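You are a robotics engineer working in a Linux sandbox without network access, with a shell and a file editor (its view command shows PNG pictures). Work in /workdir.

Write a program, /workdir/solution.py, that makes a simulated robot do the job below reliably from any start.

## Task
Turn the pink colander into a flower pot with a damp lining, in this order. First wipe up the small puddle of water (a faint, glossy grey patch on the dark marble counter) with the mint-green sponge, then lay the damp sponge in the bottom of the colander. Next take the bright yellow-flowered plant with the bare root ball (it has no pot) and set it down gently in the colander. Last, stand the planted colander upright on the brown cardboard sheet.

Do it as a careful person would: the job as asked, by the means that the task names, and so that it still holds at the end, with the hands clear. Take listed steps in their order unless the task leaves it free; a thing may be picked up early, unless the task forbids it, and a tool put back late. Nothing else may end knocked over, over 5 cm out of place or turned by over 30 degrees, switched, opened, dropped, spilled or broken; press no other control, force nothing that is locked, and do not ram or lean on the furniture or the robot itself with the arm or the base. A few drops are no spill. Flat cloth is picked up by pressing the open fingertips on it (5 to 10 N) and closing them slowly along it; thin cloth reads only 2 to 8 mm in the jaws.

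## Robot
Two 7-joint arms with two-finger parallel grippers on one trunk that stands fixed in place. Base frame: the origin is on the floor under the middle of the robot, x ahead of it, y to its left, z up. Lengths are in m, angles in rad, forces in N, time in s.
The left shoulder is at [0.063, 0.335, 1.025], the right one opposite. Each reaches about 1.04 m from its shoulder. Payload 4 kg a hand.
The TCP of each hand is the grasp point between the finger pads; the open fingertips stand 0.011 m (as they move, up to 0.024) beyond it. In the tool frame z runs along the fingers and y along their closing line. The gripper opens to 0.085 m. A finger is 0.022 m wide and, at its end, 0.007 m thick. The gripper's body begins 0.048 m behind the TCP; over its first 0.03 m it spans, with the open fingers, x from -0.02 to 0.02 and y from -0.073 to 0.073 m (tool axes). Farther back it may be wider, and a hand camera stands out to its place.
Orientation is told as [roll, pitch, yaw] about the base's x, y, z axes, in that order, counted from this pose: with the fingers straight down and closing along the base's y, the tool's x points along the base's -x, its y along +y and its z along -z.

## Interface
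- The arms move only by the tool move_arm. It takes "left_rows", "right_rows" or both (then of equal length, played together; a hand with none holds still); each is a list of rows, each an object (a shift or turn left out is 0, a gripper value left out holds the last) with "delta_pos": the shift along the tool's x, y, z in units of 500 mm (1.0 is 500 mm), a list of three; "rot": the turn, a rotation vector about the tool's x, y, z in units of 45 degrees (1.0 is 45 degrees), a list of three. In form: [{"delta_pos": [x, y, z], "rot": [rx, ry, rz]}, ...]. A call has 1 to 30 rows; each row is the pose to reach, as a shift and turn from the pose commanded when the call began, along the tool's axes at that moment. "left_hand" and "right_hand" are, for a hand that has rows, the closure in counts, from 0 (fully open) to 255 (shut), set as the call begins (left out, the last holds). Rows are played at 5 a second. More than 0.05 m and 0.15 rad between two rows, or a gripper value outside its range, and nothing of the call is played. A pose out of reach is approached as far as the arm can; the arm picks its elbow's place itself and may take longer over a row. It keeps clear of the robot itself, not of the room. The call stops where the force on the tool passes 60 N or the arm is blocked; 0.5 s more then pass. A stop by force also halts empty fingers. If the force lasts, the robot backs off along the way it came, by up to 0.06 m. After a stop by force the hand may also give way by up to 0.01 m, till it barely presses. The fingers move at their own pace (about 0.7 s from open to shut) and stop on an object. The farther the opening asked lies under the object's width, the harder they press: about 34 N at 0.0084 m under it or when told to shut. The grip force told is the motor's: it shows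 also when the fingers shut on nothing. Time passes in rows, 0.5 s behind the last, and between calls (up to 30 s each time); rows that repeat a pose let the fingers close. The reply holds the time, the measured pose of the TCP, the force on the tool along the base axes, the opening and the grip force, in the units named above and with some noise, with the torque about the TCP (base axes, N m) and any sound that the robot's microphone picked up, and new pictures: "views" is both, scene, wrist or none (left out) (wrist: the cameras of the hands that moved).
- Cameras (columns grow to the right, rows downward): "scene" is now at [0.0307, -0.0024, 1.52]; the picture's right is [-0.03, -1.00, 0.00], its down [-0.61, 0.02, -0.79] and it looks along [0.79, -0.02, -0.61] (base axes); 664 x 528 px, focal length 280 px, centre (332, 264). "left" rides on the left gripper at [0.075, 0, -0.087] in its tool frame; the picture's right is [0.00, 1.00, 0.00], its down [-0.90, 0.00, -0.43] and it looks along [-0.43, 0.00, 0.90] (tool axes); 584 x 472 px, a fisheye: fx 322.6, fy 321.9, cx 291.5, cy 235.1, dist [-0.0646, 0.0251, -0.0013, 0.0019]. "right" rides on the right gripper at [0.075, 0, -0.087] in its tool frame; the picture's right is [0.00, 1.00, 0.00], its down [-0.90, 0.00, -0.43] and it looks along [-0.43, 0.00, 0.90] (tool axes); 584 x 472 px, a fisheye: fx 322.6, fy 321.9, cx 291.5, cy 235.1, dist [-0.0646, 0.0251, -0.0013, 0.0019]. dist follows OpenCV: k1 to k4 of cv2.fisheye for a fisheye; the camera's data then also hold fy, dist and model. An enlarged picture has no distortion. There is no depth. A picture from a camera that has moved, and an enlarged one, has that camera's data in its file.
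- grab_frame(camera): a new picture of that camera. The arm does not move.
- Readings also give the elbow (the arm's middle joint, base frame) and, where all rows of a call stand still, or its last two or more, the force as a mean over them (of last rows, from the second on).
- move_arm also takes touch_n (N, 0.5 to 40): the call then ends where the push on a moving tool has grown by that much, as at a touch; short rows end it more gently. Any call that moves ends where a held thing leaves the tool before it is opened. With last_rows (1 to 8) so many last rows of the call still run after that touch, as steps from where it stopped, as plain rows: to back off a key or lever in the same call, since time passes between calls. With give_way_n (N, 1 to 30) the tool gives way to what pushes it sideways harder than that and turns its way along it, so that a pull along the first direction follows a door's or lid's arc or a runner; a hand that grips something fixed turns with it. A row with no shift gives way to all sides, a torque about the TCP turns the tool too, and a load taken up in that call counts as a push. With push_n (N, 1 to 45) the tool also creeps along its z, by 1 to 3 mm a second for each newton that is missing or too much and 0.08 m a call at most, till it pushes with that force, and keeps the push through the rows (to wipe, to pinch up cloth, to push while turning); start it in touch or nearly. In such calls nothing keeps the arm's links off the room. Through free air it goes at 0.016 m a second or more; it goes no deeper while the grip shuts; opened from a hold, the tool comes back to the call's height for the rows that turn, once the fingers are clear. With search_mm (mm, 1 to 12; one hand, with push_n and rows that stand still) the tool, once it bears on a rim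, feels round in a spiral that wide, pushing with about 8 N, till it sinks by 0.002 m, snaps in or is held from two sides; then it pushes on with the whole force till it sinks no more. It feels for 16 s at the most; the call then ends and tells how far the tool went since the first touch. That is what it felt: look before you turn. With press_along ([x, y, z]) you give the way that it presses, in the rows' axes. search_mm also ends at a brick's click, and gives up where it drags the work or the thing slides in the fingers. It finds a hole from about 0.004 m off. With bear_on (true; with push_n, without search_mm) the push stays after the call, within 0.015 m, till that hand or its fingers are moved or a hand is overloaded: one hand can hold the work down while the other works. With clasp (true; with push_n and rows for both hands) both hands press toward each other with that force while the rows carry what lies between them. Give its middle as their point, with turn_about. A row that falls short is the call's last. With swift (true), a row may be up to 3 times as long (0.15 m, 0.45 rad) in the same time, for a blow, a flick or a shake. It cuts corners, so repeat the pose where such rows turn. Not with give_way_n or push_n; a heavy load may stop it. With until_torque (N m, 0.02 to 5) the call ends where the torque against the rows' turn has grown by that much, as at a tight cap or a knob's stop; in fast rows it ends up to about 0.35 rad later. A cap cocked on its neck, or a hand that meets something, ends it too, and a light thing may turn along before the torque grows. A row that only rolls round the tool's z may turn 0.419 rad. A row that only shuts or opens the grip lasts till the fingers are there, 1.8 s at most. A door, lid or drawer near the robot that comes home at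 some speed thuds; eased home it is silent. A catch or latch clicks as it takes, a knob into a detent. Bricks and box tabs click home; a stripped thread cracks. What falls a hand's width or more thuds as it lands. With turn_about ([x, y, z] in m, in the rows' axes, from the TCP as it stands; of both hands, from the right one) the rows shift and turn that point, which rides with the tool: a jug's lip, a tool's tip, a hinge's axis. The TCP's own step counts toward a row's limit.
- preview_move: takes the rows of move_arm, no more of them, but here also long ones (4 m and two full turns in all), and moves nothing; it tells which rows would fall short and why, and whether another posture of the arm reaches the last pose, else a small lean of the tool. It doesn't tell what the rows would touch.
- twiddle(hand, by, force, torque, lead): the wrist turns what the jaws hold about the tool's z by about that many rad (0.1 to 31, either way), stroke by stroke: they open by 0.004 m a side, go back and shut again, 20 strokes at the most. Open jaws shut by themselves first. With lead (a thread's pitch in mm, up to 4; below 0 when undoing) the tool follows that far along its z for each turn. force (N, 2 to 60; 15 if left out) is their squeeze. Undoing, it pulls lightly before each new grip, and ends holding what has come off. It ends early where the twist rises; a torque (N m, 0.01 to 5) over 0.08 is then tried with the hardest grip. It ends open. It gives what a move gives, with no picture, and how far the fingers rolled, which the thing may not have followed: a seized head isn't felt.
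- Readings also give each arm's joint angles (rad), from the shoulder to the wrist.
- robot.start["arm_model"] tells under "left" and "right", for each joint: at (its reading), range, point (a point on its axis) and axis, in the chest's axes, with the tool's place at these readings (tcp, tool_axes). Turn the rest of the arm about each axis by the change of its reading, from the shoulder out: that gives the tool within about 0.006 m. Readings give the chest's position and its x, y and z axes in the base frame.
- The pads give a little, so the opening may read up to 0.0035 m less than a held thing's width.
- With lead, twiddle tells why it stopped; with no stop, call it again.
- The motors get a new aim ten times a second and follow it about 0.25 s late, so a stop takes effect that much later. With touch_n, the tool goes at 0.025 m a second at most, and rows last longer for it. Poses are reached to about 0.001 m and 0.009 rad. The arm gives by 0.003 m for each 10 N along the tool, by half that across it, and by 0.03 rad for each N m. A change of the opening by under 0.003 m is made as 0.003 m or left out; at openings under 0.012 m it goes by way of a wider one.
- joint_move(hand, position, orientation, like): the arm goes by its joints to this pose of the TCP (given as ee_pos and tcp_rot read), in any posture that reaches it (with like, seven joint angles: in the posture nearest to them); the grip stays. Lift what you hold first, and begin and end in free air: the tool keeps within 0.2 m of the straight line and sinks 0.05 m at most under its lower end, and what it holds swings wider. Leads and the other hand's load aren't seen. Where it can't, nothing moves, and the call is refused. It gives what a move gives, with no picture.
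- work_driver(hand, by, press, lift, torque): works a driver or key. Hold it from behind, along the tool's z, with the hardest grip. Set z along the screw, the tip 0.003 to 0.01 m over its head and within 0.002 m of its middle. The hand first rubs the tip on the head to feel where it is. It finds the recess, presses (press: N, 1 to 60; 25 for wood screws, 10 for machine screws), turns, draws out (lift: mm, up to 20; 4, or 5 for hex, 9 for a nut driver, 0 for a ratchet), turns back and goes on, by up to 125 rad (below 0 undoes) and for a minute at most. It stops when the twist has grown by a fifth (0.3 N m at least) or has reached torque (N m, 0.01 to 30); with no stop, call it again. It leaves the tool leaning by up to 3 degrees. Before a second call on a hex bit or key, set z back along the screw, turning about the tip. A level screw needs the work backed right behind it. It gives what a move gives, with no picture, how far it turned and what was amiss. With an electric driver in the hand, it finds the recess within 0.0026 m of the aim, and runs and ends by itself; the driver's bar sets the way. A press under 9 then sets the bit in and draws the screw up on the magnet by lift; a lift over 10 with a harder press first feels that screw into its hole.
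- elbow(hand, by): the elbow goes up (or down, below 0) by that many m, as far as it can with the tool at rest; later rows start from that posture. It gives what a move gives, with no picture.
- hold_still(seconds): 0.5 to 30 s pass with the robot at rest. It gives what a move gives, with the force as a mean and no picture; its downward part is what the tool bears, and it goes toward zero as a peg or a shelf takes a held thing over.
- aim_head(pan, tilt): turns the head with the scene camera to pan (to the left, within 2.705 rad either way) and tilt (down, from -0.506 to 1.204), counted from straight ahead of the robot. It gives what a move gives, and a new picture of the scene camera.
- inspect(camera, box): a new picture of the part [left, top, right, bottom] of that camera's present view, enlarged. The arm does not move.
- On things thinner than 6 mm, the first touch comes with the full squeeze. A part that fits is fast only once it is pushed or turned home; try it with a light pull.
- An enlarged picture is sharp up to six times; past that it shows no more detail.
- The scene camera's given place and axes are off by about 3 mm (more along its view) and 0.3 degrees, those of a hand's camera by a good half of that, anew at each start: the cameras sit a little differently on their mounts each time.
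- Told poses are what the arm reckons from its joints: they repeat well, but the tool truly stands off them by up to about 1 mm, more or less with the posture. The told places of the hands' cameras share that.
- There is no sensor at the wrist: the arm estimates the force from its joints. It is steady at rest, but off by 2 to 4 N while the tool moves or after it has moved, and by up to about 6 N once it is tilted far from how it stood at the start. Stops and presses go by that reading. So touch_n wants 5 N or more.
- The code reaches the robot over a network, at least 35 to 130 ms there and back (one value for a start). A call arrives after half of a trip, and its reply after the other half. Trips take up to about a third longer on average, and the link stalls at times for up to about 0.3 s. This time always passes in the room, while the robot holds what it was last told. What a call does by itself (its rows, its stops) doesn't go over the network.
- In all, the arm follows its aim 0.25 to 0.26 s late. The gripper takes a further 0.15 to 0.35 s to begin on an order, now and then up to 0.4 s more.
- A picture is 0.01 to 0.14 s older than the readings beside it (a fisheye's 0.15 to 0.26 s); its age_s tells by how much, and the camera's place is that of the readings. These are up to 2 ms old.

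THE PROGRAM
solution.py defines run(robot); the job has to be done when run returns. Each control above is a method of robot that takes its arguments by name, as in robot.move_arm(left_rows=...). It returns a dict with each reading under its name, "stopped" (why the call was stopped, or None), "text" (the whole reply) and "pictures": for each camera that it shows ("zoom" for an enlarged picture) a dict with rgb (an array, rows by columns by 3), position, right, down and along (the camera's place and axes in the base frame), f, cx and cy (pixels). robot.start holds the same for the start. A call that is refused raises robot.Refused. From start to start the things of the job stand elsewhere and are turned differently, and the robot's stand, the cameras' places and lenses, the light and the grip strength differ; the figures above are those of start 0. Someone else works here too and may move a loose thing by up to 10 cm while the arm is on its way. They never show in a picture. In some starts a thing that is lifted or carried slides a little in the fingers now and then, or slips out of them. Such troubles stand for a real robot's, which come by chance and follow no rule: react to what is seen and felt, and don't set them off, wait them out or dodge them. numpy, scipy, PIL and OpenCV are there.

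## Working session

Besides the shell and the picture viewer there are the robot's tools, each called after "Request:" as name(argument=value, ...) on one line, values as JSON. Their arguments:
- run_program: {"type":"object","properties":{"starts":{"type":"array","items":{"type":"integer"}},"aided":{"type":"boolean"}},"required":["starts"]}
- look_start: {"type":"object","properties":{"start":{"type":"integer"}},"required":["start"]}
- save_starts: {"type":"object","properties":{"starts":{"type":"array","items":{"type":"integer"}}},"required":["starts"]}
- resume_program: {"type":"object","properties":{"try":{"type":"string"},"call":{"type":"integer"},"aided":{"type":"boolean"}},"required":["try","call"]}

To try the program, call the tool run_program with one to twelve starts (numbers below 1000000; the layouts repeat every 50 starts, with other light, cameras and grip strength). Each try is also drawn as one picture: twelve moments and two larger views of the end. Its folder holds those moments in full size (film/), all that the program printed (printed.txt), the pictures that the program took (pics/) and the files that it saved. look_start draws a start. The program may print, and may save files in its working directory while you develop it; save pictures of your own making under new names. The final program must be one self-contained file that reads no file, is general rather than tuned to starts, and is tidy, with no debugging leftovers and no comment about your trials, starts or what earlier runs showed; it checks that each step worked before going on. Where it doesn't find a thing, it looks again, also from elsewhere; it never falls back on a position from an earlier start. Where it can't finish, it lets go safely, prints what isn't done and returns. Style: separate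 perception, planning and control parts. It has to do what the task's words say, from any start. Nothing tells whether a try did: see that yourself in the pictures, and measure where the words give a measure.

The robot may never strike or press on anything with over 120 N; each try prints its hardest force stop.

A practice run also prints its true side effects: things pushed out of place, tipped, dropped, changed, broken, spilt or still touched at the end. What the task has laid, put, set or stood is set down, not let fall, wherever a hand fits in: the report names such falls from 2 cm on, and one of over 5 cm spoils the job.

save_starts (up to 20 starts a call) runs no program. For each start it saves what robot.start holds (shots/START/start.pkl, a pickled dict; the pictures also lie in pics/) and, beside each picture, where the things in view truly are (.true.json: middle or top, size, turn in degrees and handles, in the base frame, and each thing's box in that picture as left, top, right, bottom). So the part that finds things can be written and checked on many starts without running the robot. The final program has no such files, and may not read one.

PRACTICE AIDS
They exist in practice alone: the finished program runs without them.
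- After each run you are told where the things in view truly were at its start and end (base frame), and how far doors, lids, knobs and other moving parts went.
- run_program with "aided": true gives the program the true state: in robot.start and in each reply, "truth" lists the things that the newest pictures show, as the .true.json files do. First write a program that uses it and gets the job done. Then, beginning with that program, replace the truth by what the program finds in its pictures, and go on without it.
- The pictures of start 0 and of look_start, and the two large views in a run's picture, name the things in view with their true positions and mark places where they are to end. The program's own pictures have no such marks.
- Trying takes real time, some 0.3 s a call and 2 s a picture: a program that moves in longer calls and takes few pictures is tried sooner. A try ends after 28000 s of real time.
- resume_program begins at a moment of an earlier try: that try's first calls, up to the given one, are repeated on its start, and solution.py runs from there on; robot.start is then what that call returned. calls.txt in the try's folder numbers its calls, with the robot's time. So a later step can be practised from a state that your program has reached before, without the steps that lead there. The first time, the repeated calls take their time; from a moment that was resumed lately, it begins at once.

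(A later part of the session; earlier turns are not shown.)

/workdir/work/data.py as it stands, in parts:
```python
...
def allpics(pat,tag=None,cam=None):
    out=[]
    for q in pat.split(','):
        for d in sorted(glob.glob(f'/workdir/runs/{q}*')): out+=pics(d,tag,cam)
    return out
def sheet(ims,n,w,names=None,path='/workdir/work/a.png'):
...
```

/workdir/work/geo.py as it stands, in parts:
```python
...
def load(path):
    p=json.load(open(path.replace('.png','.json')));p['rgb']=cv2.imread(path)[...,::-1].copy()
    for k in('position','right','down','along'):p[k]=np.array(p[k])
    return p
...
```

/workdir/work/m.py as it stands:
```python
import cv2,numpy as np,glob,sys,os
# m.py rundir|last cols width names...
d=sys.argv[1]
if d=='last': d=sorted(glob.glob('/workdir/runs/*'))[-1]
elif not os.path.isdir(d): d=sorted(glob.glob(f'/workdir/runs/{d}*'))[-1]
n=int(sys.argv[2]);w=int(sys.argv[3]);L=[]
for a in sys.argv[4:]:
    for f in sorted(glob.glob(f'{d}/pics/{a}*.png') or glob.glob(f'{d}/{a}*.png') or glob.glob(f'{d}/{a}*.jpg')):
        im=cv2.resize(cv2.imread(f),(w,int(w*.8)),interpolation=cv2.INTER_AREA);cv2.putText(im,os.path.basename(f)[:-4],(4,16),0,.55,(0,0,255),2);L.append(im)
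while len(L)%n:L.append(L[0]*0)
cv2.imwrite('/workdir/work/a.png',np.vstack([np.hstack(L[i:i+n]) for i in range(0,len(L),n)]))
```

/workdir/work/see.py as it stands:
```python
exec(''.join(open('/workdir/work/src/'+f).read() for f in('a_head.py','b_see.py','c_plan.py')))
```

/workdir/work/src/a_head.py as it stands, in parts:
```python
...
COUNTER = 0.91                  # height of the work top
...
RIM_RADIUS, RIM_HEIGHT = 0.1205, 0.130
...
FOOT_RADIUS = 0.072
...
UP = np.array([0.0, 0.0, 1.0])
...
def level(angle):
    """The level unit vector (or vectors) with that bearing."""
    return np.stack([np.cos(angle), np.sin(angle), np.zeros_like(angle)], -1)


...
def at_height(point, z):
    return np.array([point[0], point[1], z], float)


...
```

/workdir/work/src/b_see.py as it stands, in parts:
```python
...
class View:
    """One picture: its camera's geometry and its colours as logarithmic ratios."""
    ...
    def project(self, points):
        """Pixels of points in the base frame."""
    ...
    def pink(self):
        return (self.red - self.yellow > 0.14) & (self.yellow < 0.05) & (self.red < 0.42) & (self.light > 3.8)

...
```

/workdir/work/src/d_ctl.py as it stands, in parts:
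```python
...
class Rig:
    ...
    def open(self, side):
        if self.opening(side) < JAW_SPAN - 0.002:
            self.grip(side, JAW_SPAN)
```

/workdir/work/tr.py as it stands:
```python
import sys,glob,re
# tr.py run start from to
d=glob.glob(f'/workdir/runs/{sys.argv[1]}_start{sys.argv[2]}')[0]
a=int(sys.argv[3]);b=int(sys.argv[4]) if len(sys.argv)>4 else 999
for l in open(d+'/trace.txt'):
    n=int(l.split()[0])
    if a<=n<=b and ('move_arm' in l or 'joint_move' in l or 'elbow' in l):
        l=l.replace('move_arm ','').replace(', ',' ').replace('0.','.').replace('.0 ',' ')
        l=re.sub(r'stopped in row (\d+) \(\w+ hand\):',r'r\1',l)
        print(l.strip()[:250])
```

View /workdir/runs/021_start1/film.png

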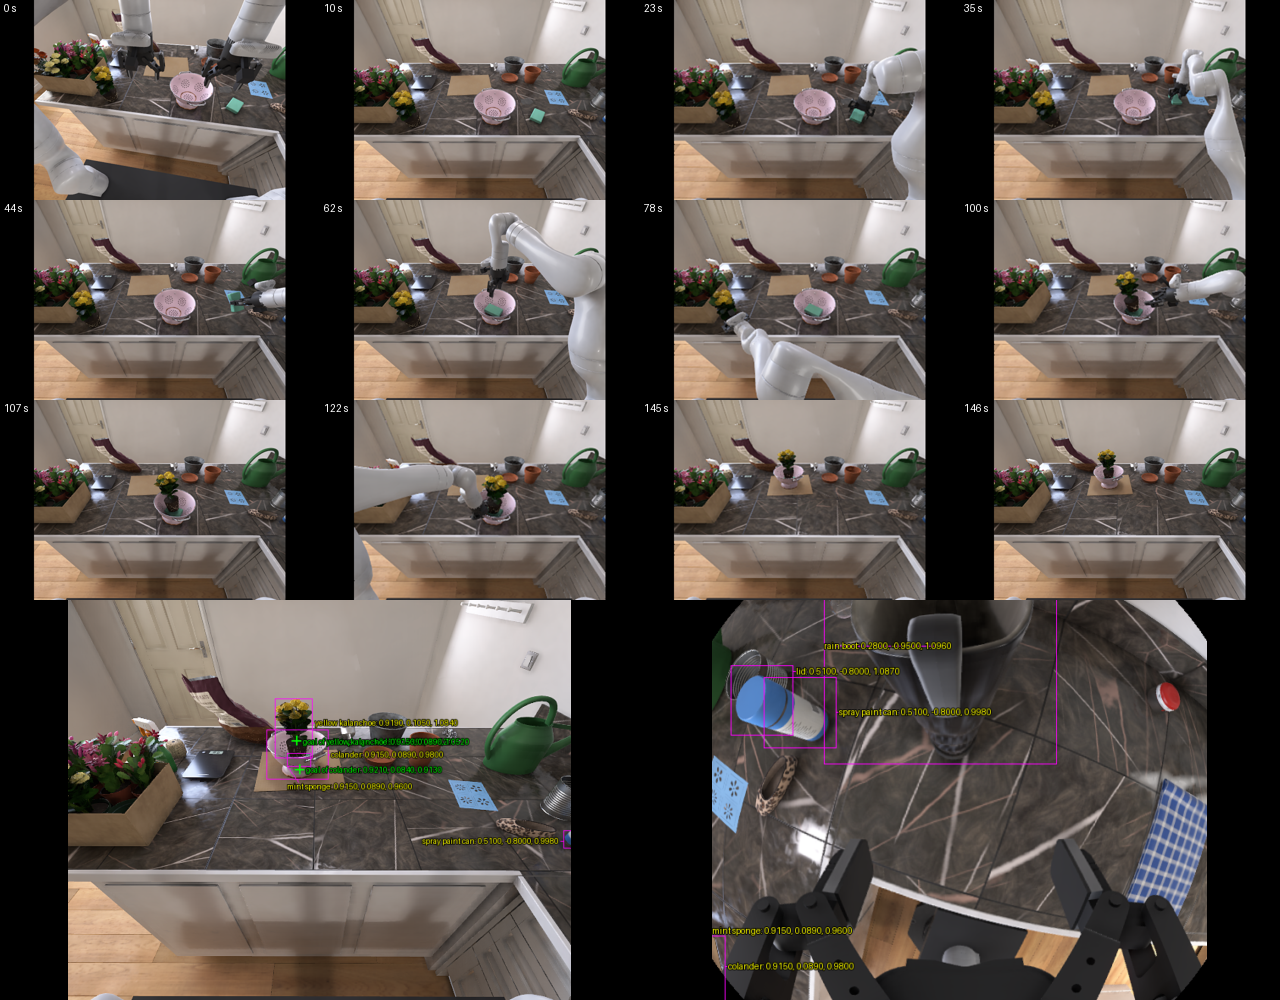

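```bash
cd /workdir && python work/tr.py 023 6 57 73 | sed 's/q \[[^]]*\]//' ; python - <<'E'
import json
for r in ('023_start6','021_start6','021_start1','021_start2','021_start5','021_start7','023_start0'):
    L=json.load(open(f'/workdir/runs/{r}/piclog.json'))
    print(r)
    last=None
    for e in L:
        T=e['truth']
        if 'mint sponge' in T and e['tag'].split('.')[0] in('pot','stand','put_plant','place_plant') :
            s=(T['mint sponge']['centre'],T['mint sponge'].get('yaw'),T['mint sponge'].get('tilt'),T['colander']['centre'],T['yellow kalanchoe']['centre'],T['yellow kalanchoe'].get('yaw'),T['yellow kalanchoe'].get('tilt'))
            if s!=last: print(' ',e['n'],e['tag'],*s)
            last=s
print(T['yellow kalanchoe'],T['mint sponge'],T['colander'])
E
cat runs/023_start6/calls.txt | sed -n 72,92p | cut -c1-100
```

```text
58 113.3 pot.take_plant r [.4542 .2764 .9633] F [-.6 -.1 -4.1] w .0851 g   | co[.534 -.009 .976] 72 t0 ye[.491 .309 1.023] 142 t0
59 117.3 pot.take_plant r [.4977 .3188 .9528] F [-1.4 -.6 -5.6] w .0851 g   | co[.534 -.009 .976] 72 t0 ye[.494 .313 1.025] 142 t3
60 119.2 pot.take_plant r [.4977 .3185 .9532] F [-1.2 -1.2 -4.8] w .0806 g 28.9  | co[.534 -.009 .976] 72 t0 ye[.494 .314 1.025] 143 t3
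61 12.4 pot.take_plant r [.4973 .3201 .9676] F [-.7 .4 -7.0] w .0806 g 28.4  | co[.534 -.009 .976] 72 t0 ye[.494 .315 1.039] 143 t3
62 123.4 pot.take_plant r [.496 .3202 1.1154] F [-1.8 .6 -7.3] w .0806 g 28.5  | co[.534 -.009 .976] 72 t0 ye[.492 .316 1.187] 143 t3
63 127.5 pot r [.5417 .006 1.1156] F [-1.5 -.3 -5.6] w .0806 g 28.4  | co[.534 -.009 .976] 72 t0 ye[.54  1.188] 152 t3
65 131.2 pot r [.5414 .0074 1.0354] F [-.8 -.1 -4.4] w .0806 g 28.1  | co[.534 -.009 .976] 72 t0 ye[.55 .014 1.107] 152 t16
66 133 pot r [.5417 .0066 1.0195] F [-1.3 .4 -4.2] w .0806 g 28.3  | co[.534 -.009 .976] 72 t0 ye[.55 .013 1.091] 152 t16
67 134.8 pot r [.5416 .0065 1.0194] F [-1.4 .3 -3.0] w .0851 g .1  | co[.534 -.009 .976] 72 t0 ye[.551 .013 1.087] 152 t17
68 137.2 pot r [.5277 -.0141 1.0385] F [.2 -.1 -2.9] w .0851 g   | co[.534 -.009 .976] 72 t0 ye[.551 .013 1.087] 152 t17
69 139.4 pot r [.5148 -.0317 1.0535] F [-.4 -.2 -3.4] w .0851 g .1  | co[.534 -.009 .976] 72 t0 ye[.551 .013 1.087] 152 t17
70 141.6 pot r [.5033 -.0479 1.069] F [-.6 .7 -3.3] w .0851 g .1  | co[.534 -.009 .976] 72 t0 ye[.551 .013 1.087] 152 t17
71 143.6 pot r [.479 -.0835 1.1005] F [-.3 .3 -3.4] w .0851 g   | co[.534 -.009 .976] 72 t0 ye[.551 .013 1.087] 152 t17
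73 146.8 pot joint_move r [.5279 -.1337 1.1177] F [-.6 -.1 -4.2] w .0851 g   | co[.534 -.009 .976] 72 t0 ye[.551 .013 1.087] 152 t17
023_start6
  50 pot.locate_plant.search.views [0.531, -0.009, 0.963] None None [0.534, -0.009, 0.976] [0.491, 0.309, 1.023] 142.0 0
  64 pot.check_colander [0.531, -0.009, 0.963] None None [0.534, -0.009, 0.976] [0.54, 0.0, 1.188] 152.0 3
  72 pot [0.531, -0.009, 0.959] None None [0.534, -0.009, 0.976] [0.551, 0.013, 1.087] 152.0 17
021_start6
  40 pot.take_plant.search.views [0.532, -0.009, 0.963] None None [0.534, -0.009, 0.976] [0.491, 0.309, 1.023] 142.0 0
  50 pot.take_plant [0.532, -0.009, 0.963] None None [0.534, -0.009, 0.976] [0.49, 0.312, 1.023] 143.0 0
  54 pot [0.532, -0.009, 0.963] None None [0.534, -0.009, 0.976] [0.55, 0.015, 1.193] 155.0 18
  59 pot [0.531, -0.01, 0.959] None None [0.534, -0.009, 0.976] [0.55, 0.014, 1.087] 155.0 18
  73 stand [0.534, -0.005, 0.979] None None [0.533, -0.007, 0.997] [0.482, -0.084, 1.07] 136.0 49
  75 stand [0.884, 0.018, 0.98] None None [0.884, 0.016, 0.999] [0.834, -0.061, 1.072] 136.0 48
  81 stand.locate_colander.search.views [0.885, 0.02, 0.961] None None [0.885, 0.018, 0.98] [0.839, -0.061, 1.053] 137.0 48
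021_start1
  40 pot.take_plant.search.views [0.556, -0.087, 0.963] None None [0.555, -0.087, 0.976] [0.505, 0.403, 1.023] -51.0 0
  50 pot.take_plant [0.556, -0.087, 0.963] None None [0.555, -0.087, 0.976] [0.511, 0.405, 1.023] -51.0 0
  54 pot [0.556, -0.087, 0.963] None None [0.555, -0.087, 0.976] [0.587, -0.045, 1.182] -42.0 18
  59 pot [0.555, -0.088, 0.957] None None [0.555, -0.087, 0.976] [0.59, -0.046, 1.076] -42.0 19
  73 stand [0.555, -0.089, 0.977] None None [0.554, -0.088, 0.997] [0.563, -0.075, 1.101] -43.0 2
  75 stand [0.914, 0.086, 0.978] None None [0.913, 0.086, 0.997] [0.916, 0.102, 1.102] -16.0 2
  81 stand.locate_colander.search.views [0.915, 0.089, 0.96] None None [0.915, 0.089, 0.98] [0.919, 0.105, 1.084] -15.0 1
021_start2
  40 pot.take_plant.search.views [0.442, -0.058, 0.963] None None [0.442, -0.058, 0.976] [0.506, 0.363, 1.023] 27.0 0
  50 pot.take_plant [0.442, -0.058, 0.963] None None [0.442, -0.058, 0.976] [0.504, 0.368, 1.023] 35.0 0
  54 pot [0.442, -0.058, 0.963] None None [0.442, -0.058, 0.976] [0.448, -0.016, 1.188] 62.0 18
  59 pot [0.442, -0.059, 0.957] None None [0.442, -0.058, 0.976] [0.425, -0.047, 1.08] 63.0 3
  73 stand [0.438, -0.062, 0.97] None None [0.439, -0.061, 0.989] [0.43, -0.053, 1.094] 61.0 1
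  76 stand [0.847, 0.171, 0.971] None None [0.848, 0.172, 0.99] [0.841, 0.179, 1.095] 60.0 2
  81 stand.locate_colander.search.views [0.849, 0.171, 0.961] None None [0.849, 0.172, 0.98] [0.833, 0.184, 1.083] 60.0 3
021_start5
  40 pot.take_plant.search.views [0.557, -0.183, 0.963] None None [0.557, -0.184, 0.976] [0.595, 0.334, 1.023] 147.0 0
  50 pot.take_plant [0.557, -0.183, 0.963] None None [0.557, -0.184, 0.976] [0.595, 0.335, 1.023] 147.0 0
  54 pot [0.557, -0.183, 0.963] None None [0.557, -0.184, 0.976] [0.576, -0.161, 1.191] 156.0 18
  59 pot [0.556, -0.184, 0.958] None None [0.557, -0.184, 0.976] [0.574, -0.162, 1.087] 156.0 18
  73 stand [0.558, -0.184, 0.978] None None [0.558, -0.186, 0.997] [0.55, -0.206, 1.099] 154.0 6
  75 stand [0.88, -0.031, 0.98] None None [0.879, -0.032, 0.999] [0.862, -0.043, 1.102] 116.0 6
  81 stand.locate_colander.search.views [0.881, -0.031, 0.961] None None [0.881, -0.032, 0.98] [0.867, -0.041, 1.083] 116.0 4
021_start7
  40 pot.take_plant.search.views [0.464, -0.101, 0.963] None None [0.466, -0.1, 0.976] [0.419, 0.289, 1.023] 53.0 0
  50 pot.take_plant [0.464, -0.101, 0.963] None None [0.466, -0.1, 0.976] [0.418, 0.296, 1.023] 62.0 0
  54 pot [0.464, -0.101, 0.963] None None [0.466, -0.1, 0.976] [0.471, -0.061, 1.188] 75.0 18
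  59 pot [0.464, -0.102, 0.957] None None [0.466, -0.1, 0.976] [0.452, -0.093, 1.08] 76.0 1
023_start0
  50 pot.locate_plant.search.views [0.539, -0.145, 0.963] None None [0.539, -0.148, 0.976] [0.723, 0.355, 1.023] -126.0 0
  63 pot.check_colander [0.539, -0.145, 0.963] None None [0.539, -0.148, 0.976] [0.565, -0.135, 1.184] -117.0 0
  71 pot [0.536, -0.149, 0.963] None None [0.539, -0.148, 0.976] [0.527, -0.184, 1.125] -111.0 58
  76 pot [0.48, -0.274, 0.964] None None [0.496, -0.288, 0.976] [0.483, -0.262, 1.039] -31.0 56
  97 stand.survey.search.views [0.878, 0.011, 0.967] None None [0.888, -0.007, 0.98] [0.885, 0.022, 1.042] -49.0 56
{'name': 'yellow kalanchoe', 'centre': [0.885, 0.022, 1.042], 'size': [0.104, 0.141, 0.225], 'yaw': -49.0, 'tilt': 56, 'foot_top_z': [0.931, 1.153]} {'name': 'mint sponge', 'centre': [0.878, 0.011, 0.967], 'corners': [[0.841, 0.056, 0.973], [0.85, -0.039, 0.96], [0.914, -0.032, 0.961], [0.905, 0.061, 0.975]], 'top_z': 0.992} {'name': 'colander', 'centre': [0.888, -0.007, 0.98], 'size': [0.288, 0.241, 0.132], 'yaw': -37.0, 'tilt': 0, 'foot_top_z': [0.913, 1.046], 'handles': [[1.008, -0.074, 1.037], [0.769, 0.059, 1.037]]}
72 143.8 s grab_frame
73 146.8 s joint_move
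74 149.9 s joint_move
75 152.8 s joint_move
76 152.9 s inspect
77 154.0 s aim_head
78 154.2 s inspect
79 155.3 s aim_head
80 157.7 s move_arm
81 163.5 s joint_move
82 165.6 s joint_move
83 165.7 s grab_frame
84 165.8 s inspect
85 168.1 s joint_move
86 171.4 s joint_move
87 174.9 s joint_move
88 176.9 s move_arm
89 178.0 s aim_head
90 178.1 s inspect
```

```bash
cd /workdir && python - <<'E'
import json
for r in ('023_start6','021_start6','021_start1','021_start2','021_start5'):
    L=json.load(open(f'/workdir/runs/{r}/piclog.json'))
    print(r)
    last=None
    for e in L:
        T=e['truth']
        if 'mint sponge' in T and e['tag'].split('.')[0] in('pot','stand') :
            s=(T['mint sponge']['corners'],)
            if s!=last: print(' ',e['n'],e['tag'][:10],*s,T['yellow kalanchoe']['tilt'],T['yellow kalanchoe']['foot_top_z'])
            last=s
E
python -c "import mujoco" 2>&1 | tail -1; sed -n 55,71p runs/023_start6/calls.txt | tr '\n' ';'; python work/m.py 023_start6 3 440 '08[0-9]_right' '09[0-9]_zoom' '07[0-9]_zoom' '06[0-9]_right'
```

```text
023_start6
  50 pot.locate [[0.477, -0.028, 0.964], [0.528, -0.067, 0.965], [0.586, 0.011, 0.961], [0.534, 0.049, 0.962]] 0 [0.91, 1.135]
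  72 pot [[0.477, -0.029, 0.963], [0.528, -0.067, 0.965], [0.585, 0.01, 0.958], [0.534, 0.048, 0.954]] 17 [0.957, 1.217]
021_start6
  40 pot.take_p [[0.477, -0.029, 0.963], [0.529, -0.067, 0.965], [0.586, 0.011, 0.961], [0.534, 0.049, 0.962]] 0 [0.91, 1.135]
  59 pot [[0.477, -0.029, 0.963], [0.529, -0.067, 0.965], [0.585, 0.011, 0.953], [0.534, 0.048, 0.954]] 18 [0.956, 1.218]
  73 stand [[0.479, -0.026, 0.973], [0.53, -0.064, 0.976], [0.587, 0.013, 0.984], [0.535, 0.052, 0.983]] 49 [0.938, 1.202]
  75 stand [[0.83, -0.002, 0.976], [0.88, -0.04, 0.977], [0.938, 0.037, 0.985], [0.886, 0.075, 0.985]] 48 [0.939, 1.205]
  81 stand.loca [[0.83, -0.001, 0.958], [0.881, -0.038, 0.957], [0.938, 0.039, 0.964], [0.886, 0.077, 0.966]] 48 [0.919, 1.187]
021_start1
  40 pot.take_p [[0.502, -0.109, 0.962], [0.556, -0.145, 0.965], [0.609, -0.065, 0.963], [0.556, -0.029, 0.962]] 0 [0.91, 1.135]
  59 pot [[0.502, -0.109, 0.961], [0.556, -0.145, 0.964], [0.609, -0.065, 0.954], [0.556, -0.03, 0.954]] 19 [0.945, 1.207]
  73 stand [[0.502, -0.11, 0.981], [0.554, -0.146, 0.976], [0.609, -0.067, 0.976], [0.557, -0.031, 0.974]] 2 [0.986, 1.216]
  75 stand [[0.876, 0.043, 0.982], [0.939, 0.035, 0.976], [0.952, 0.13, 0.976], [0.889, 0.138, 0.975]] 2 [0.987, 1.216]
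  81 stand.loca [[0.878, 0.045, 0.957], [0.941, 0.037, 0.958], [0.953, 0.133, 0.958], [0.89, 0.14, 0.958]] 1 [0.971, 1.197]
021_start2
  40 pot.take_p [[0.391, -0.085, 0.962], [0.448, -0.116, 0.965], [0.493, -0.031, 0.962], [0.437, 0.0, 0.962]] 0 [0.91, 1.135]
  59 pot [[0.391, -0.085, 0.961], [0.447, -0.116, 0.955], [0.493, -0.031, 0.954], [0.437, -0.001, 0.954]] 3 [0.964, 1.196]
  73 stand [[0.387, -0.086, 0.969], [0.441, -0.119, 0.967], [0.49, -0.035, 0.966], [0.435, -0.004, 0.968]] 1 [0.98, 1.208]
  76 stand [[0.795, 0.148, 0.97], [0.848, 0.114, 0.967], [0.899, 0.196, 0.966], [0.845, 0.229, 0.968]] 2 [0.979, 1.21]
  81 stand.loca [[0.797, 0.148, 0.965], [0.851, 0.114, 0.958], [0.902, 0.196, 0.958], [0.848, 0.229, 0.957]] 3 [0.967, 1.199]
021_start5
  40 pot.take_p [[0.502, -0.204, 0.962], [0.555, -0.241, 0.964], [0.611, -0.163, 0.962], [0.559, -0.125, 0.962]] 0 [0.91, 1.135]
  59 pot [[0.502, -0.204, 0.962], [0.555, -0.241, 0.964], [0.61, -0.163, 0.954], [0.559, -0.126, 0.954]] 18 [0.956, 1.219]
  73 stand [[0.504, -0.203, 0.973], [0.554, -0.242, 0.972], [0.612, -0.165, 0.977], [0.561, -0.127, 0.977]] 6 [0.979, 1.219]
  75 stand [[0.826, -0.012, 0.976], [0.842, -0.074, 0.975], [0.935, -0.049, 0.979], [0.918, 0.012, 0.98]] 6 [0.982, 1.221]
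  81 stand.loca [[0.826, -0.013, 0.958], [0.843, -0.074, 0.957], [0.935, -0.049, 0.958], [0.919, 0.012, 0.958]] 4 [0.965, 1.2]
55 110.3 s grab_frame;56 112.4 s move_arm;57 112.5 s grab_frame;58 113.3 s move_arm;59 117.3 s move_arm;60 119.2 s move_arm;61 120.4 s move_arm;62 123.4 s move_arm;63 127.5 s move_arm;64 127.6 s inspect;65 131.2 s move_arm;66 133.0 s move_arm;67 134.8 s move_arm;68 137.2 s move_arm;69 139.4 s move_arm;70 141.6 s move_arm;71 143.6 s move_arm;
```

View /workdir/work/a.png

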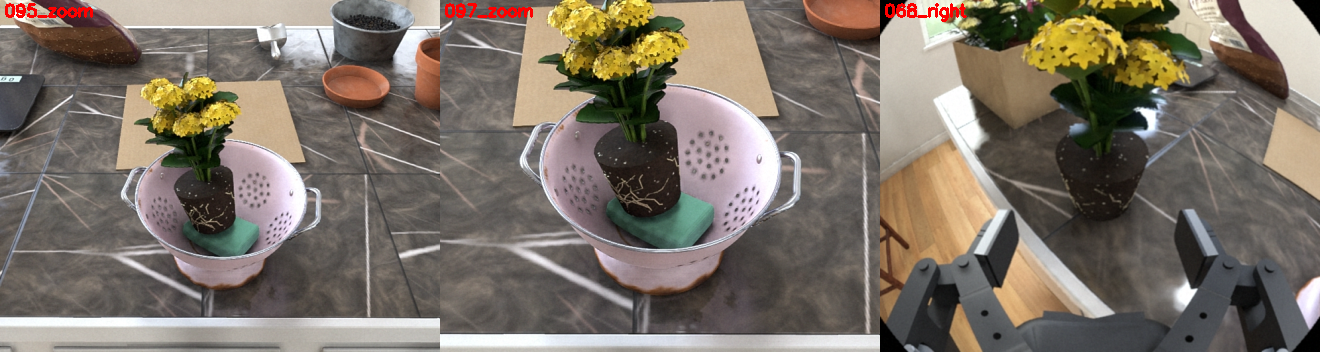

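```bash
cd /workdir/work && cat > t3.py <<'E'
from data import *
exec(open('see.py').read())
P=[p for p in allpics('023',None,'zoom') if 'check_colander' in p['tag']]
ims=[];names=[]
for p in P:
    v=View(p);place=at_height(p['truth']['colander']['centre'],COUNTER)
    circle = level(np.linspace(0, 2 * np.pi, 48, endpoint=False))
    rings = [place + radius * circle + z * UP for radius, z in ((FOOT_RADIUS + 0.01, 0.0), (0.11, 0.07), (RIM_RADIUS + 0.006, RIM_HEIGHT))]
    outline = cv2.convexHull(v.project(np.vstack(rings)).astype(np.int32))
    im=p['rgb'].copy();pink=cv2.morphologyEx(v.pink().astype(np.uint8), cv2.MORPH_OPEN, np.ones((3, 3))) > 0
    im[pink]=(255,0,255);cv2.polylines(im,[outline],True,(0,255,0),1)
    ims.append(im);names.append(p['run']+p['tag'][:5])
sheet(ims,3,400,names)
E
python t3.py
```

```text
(no output)
```

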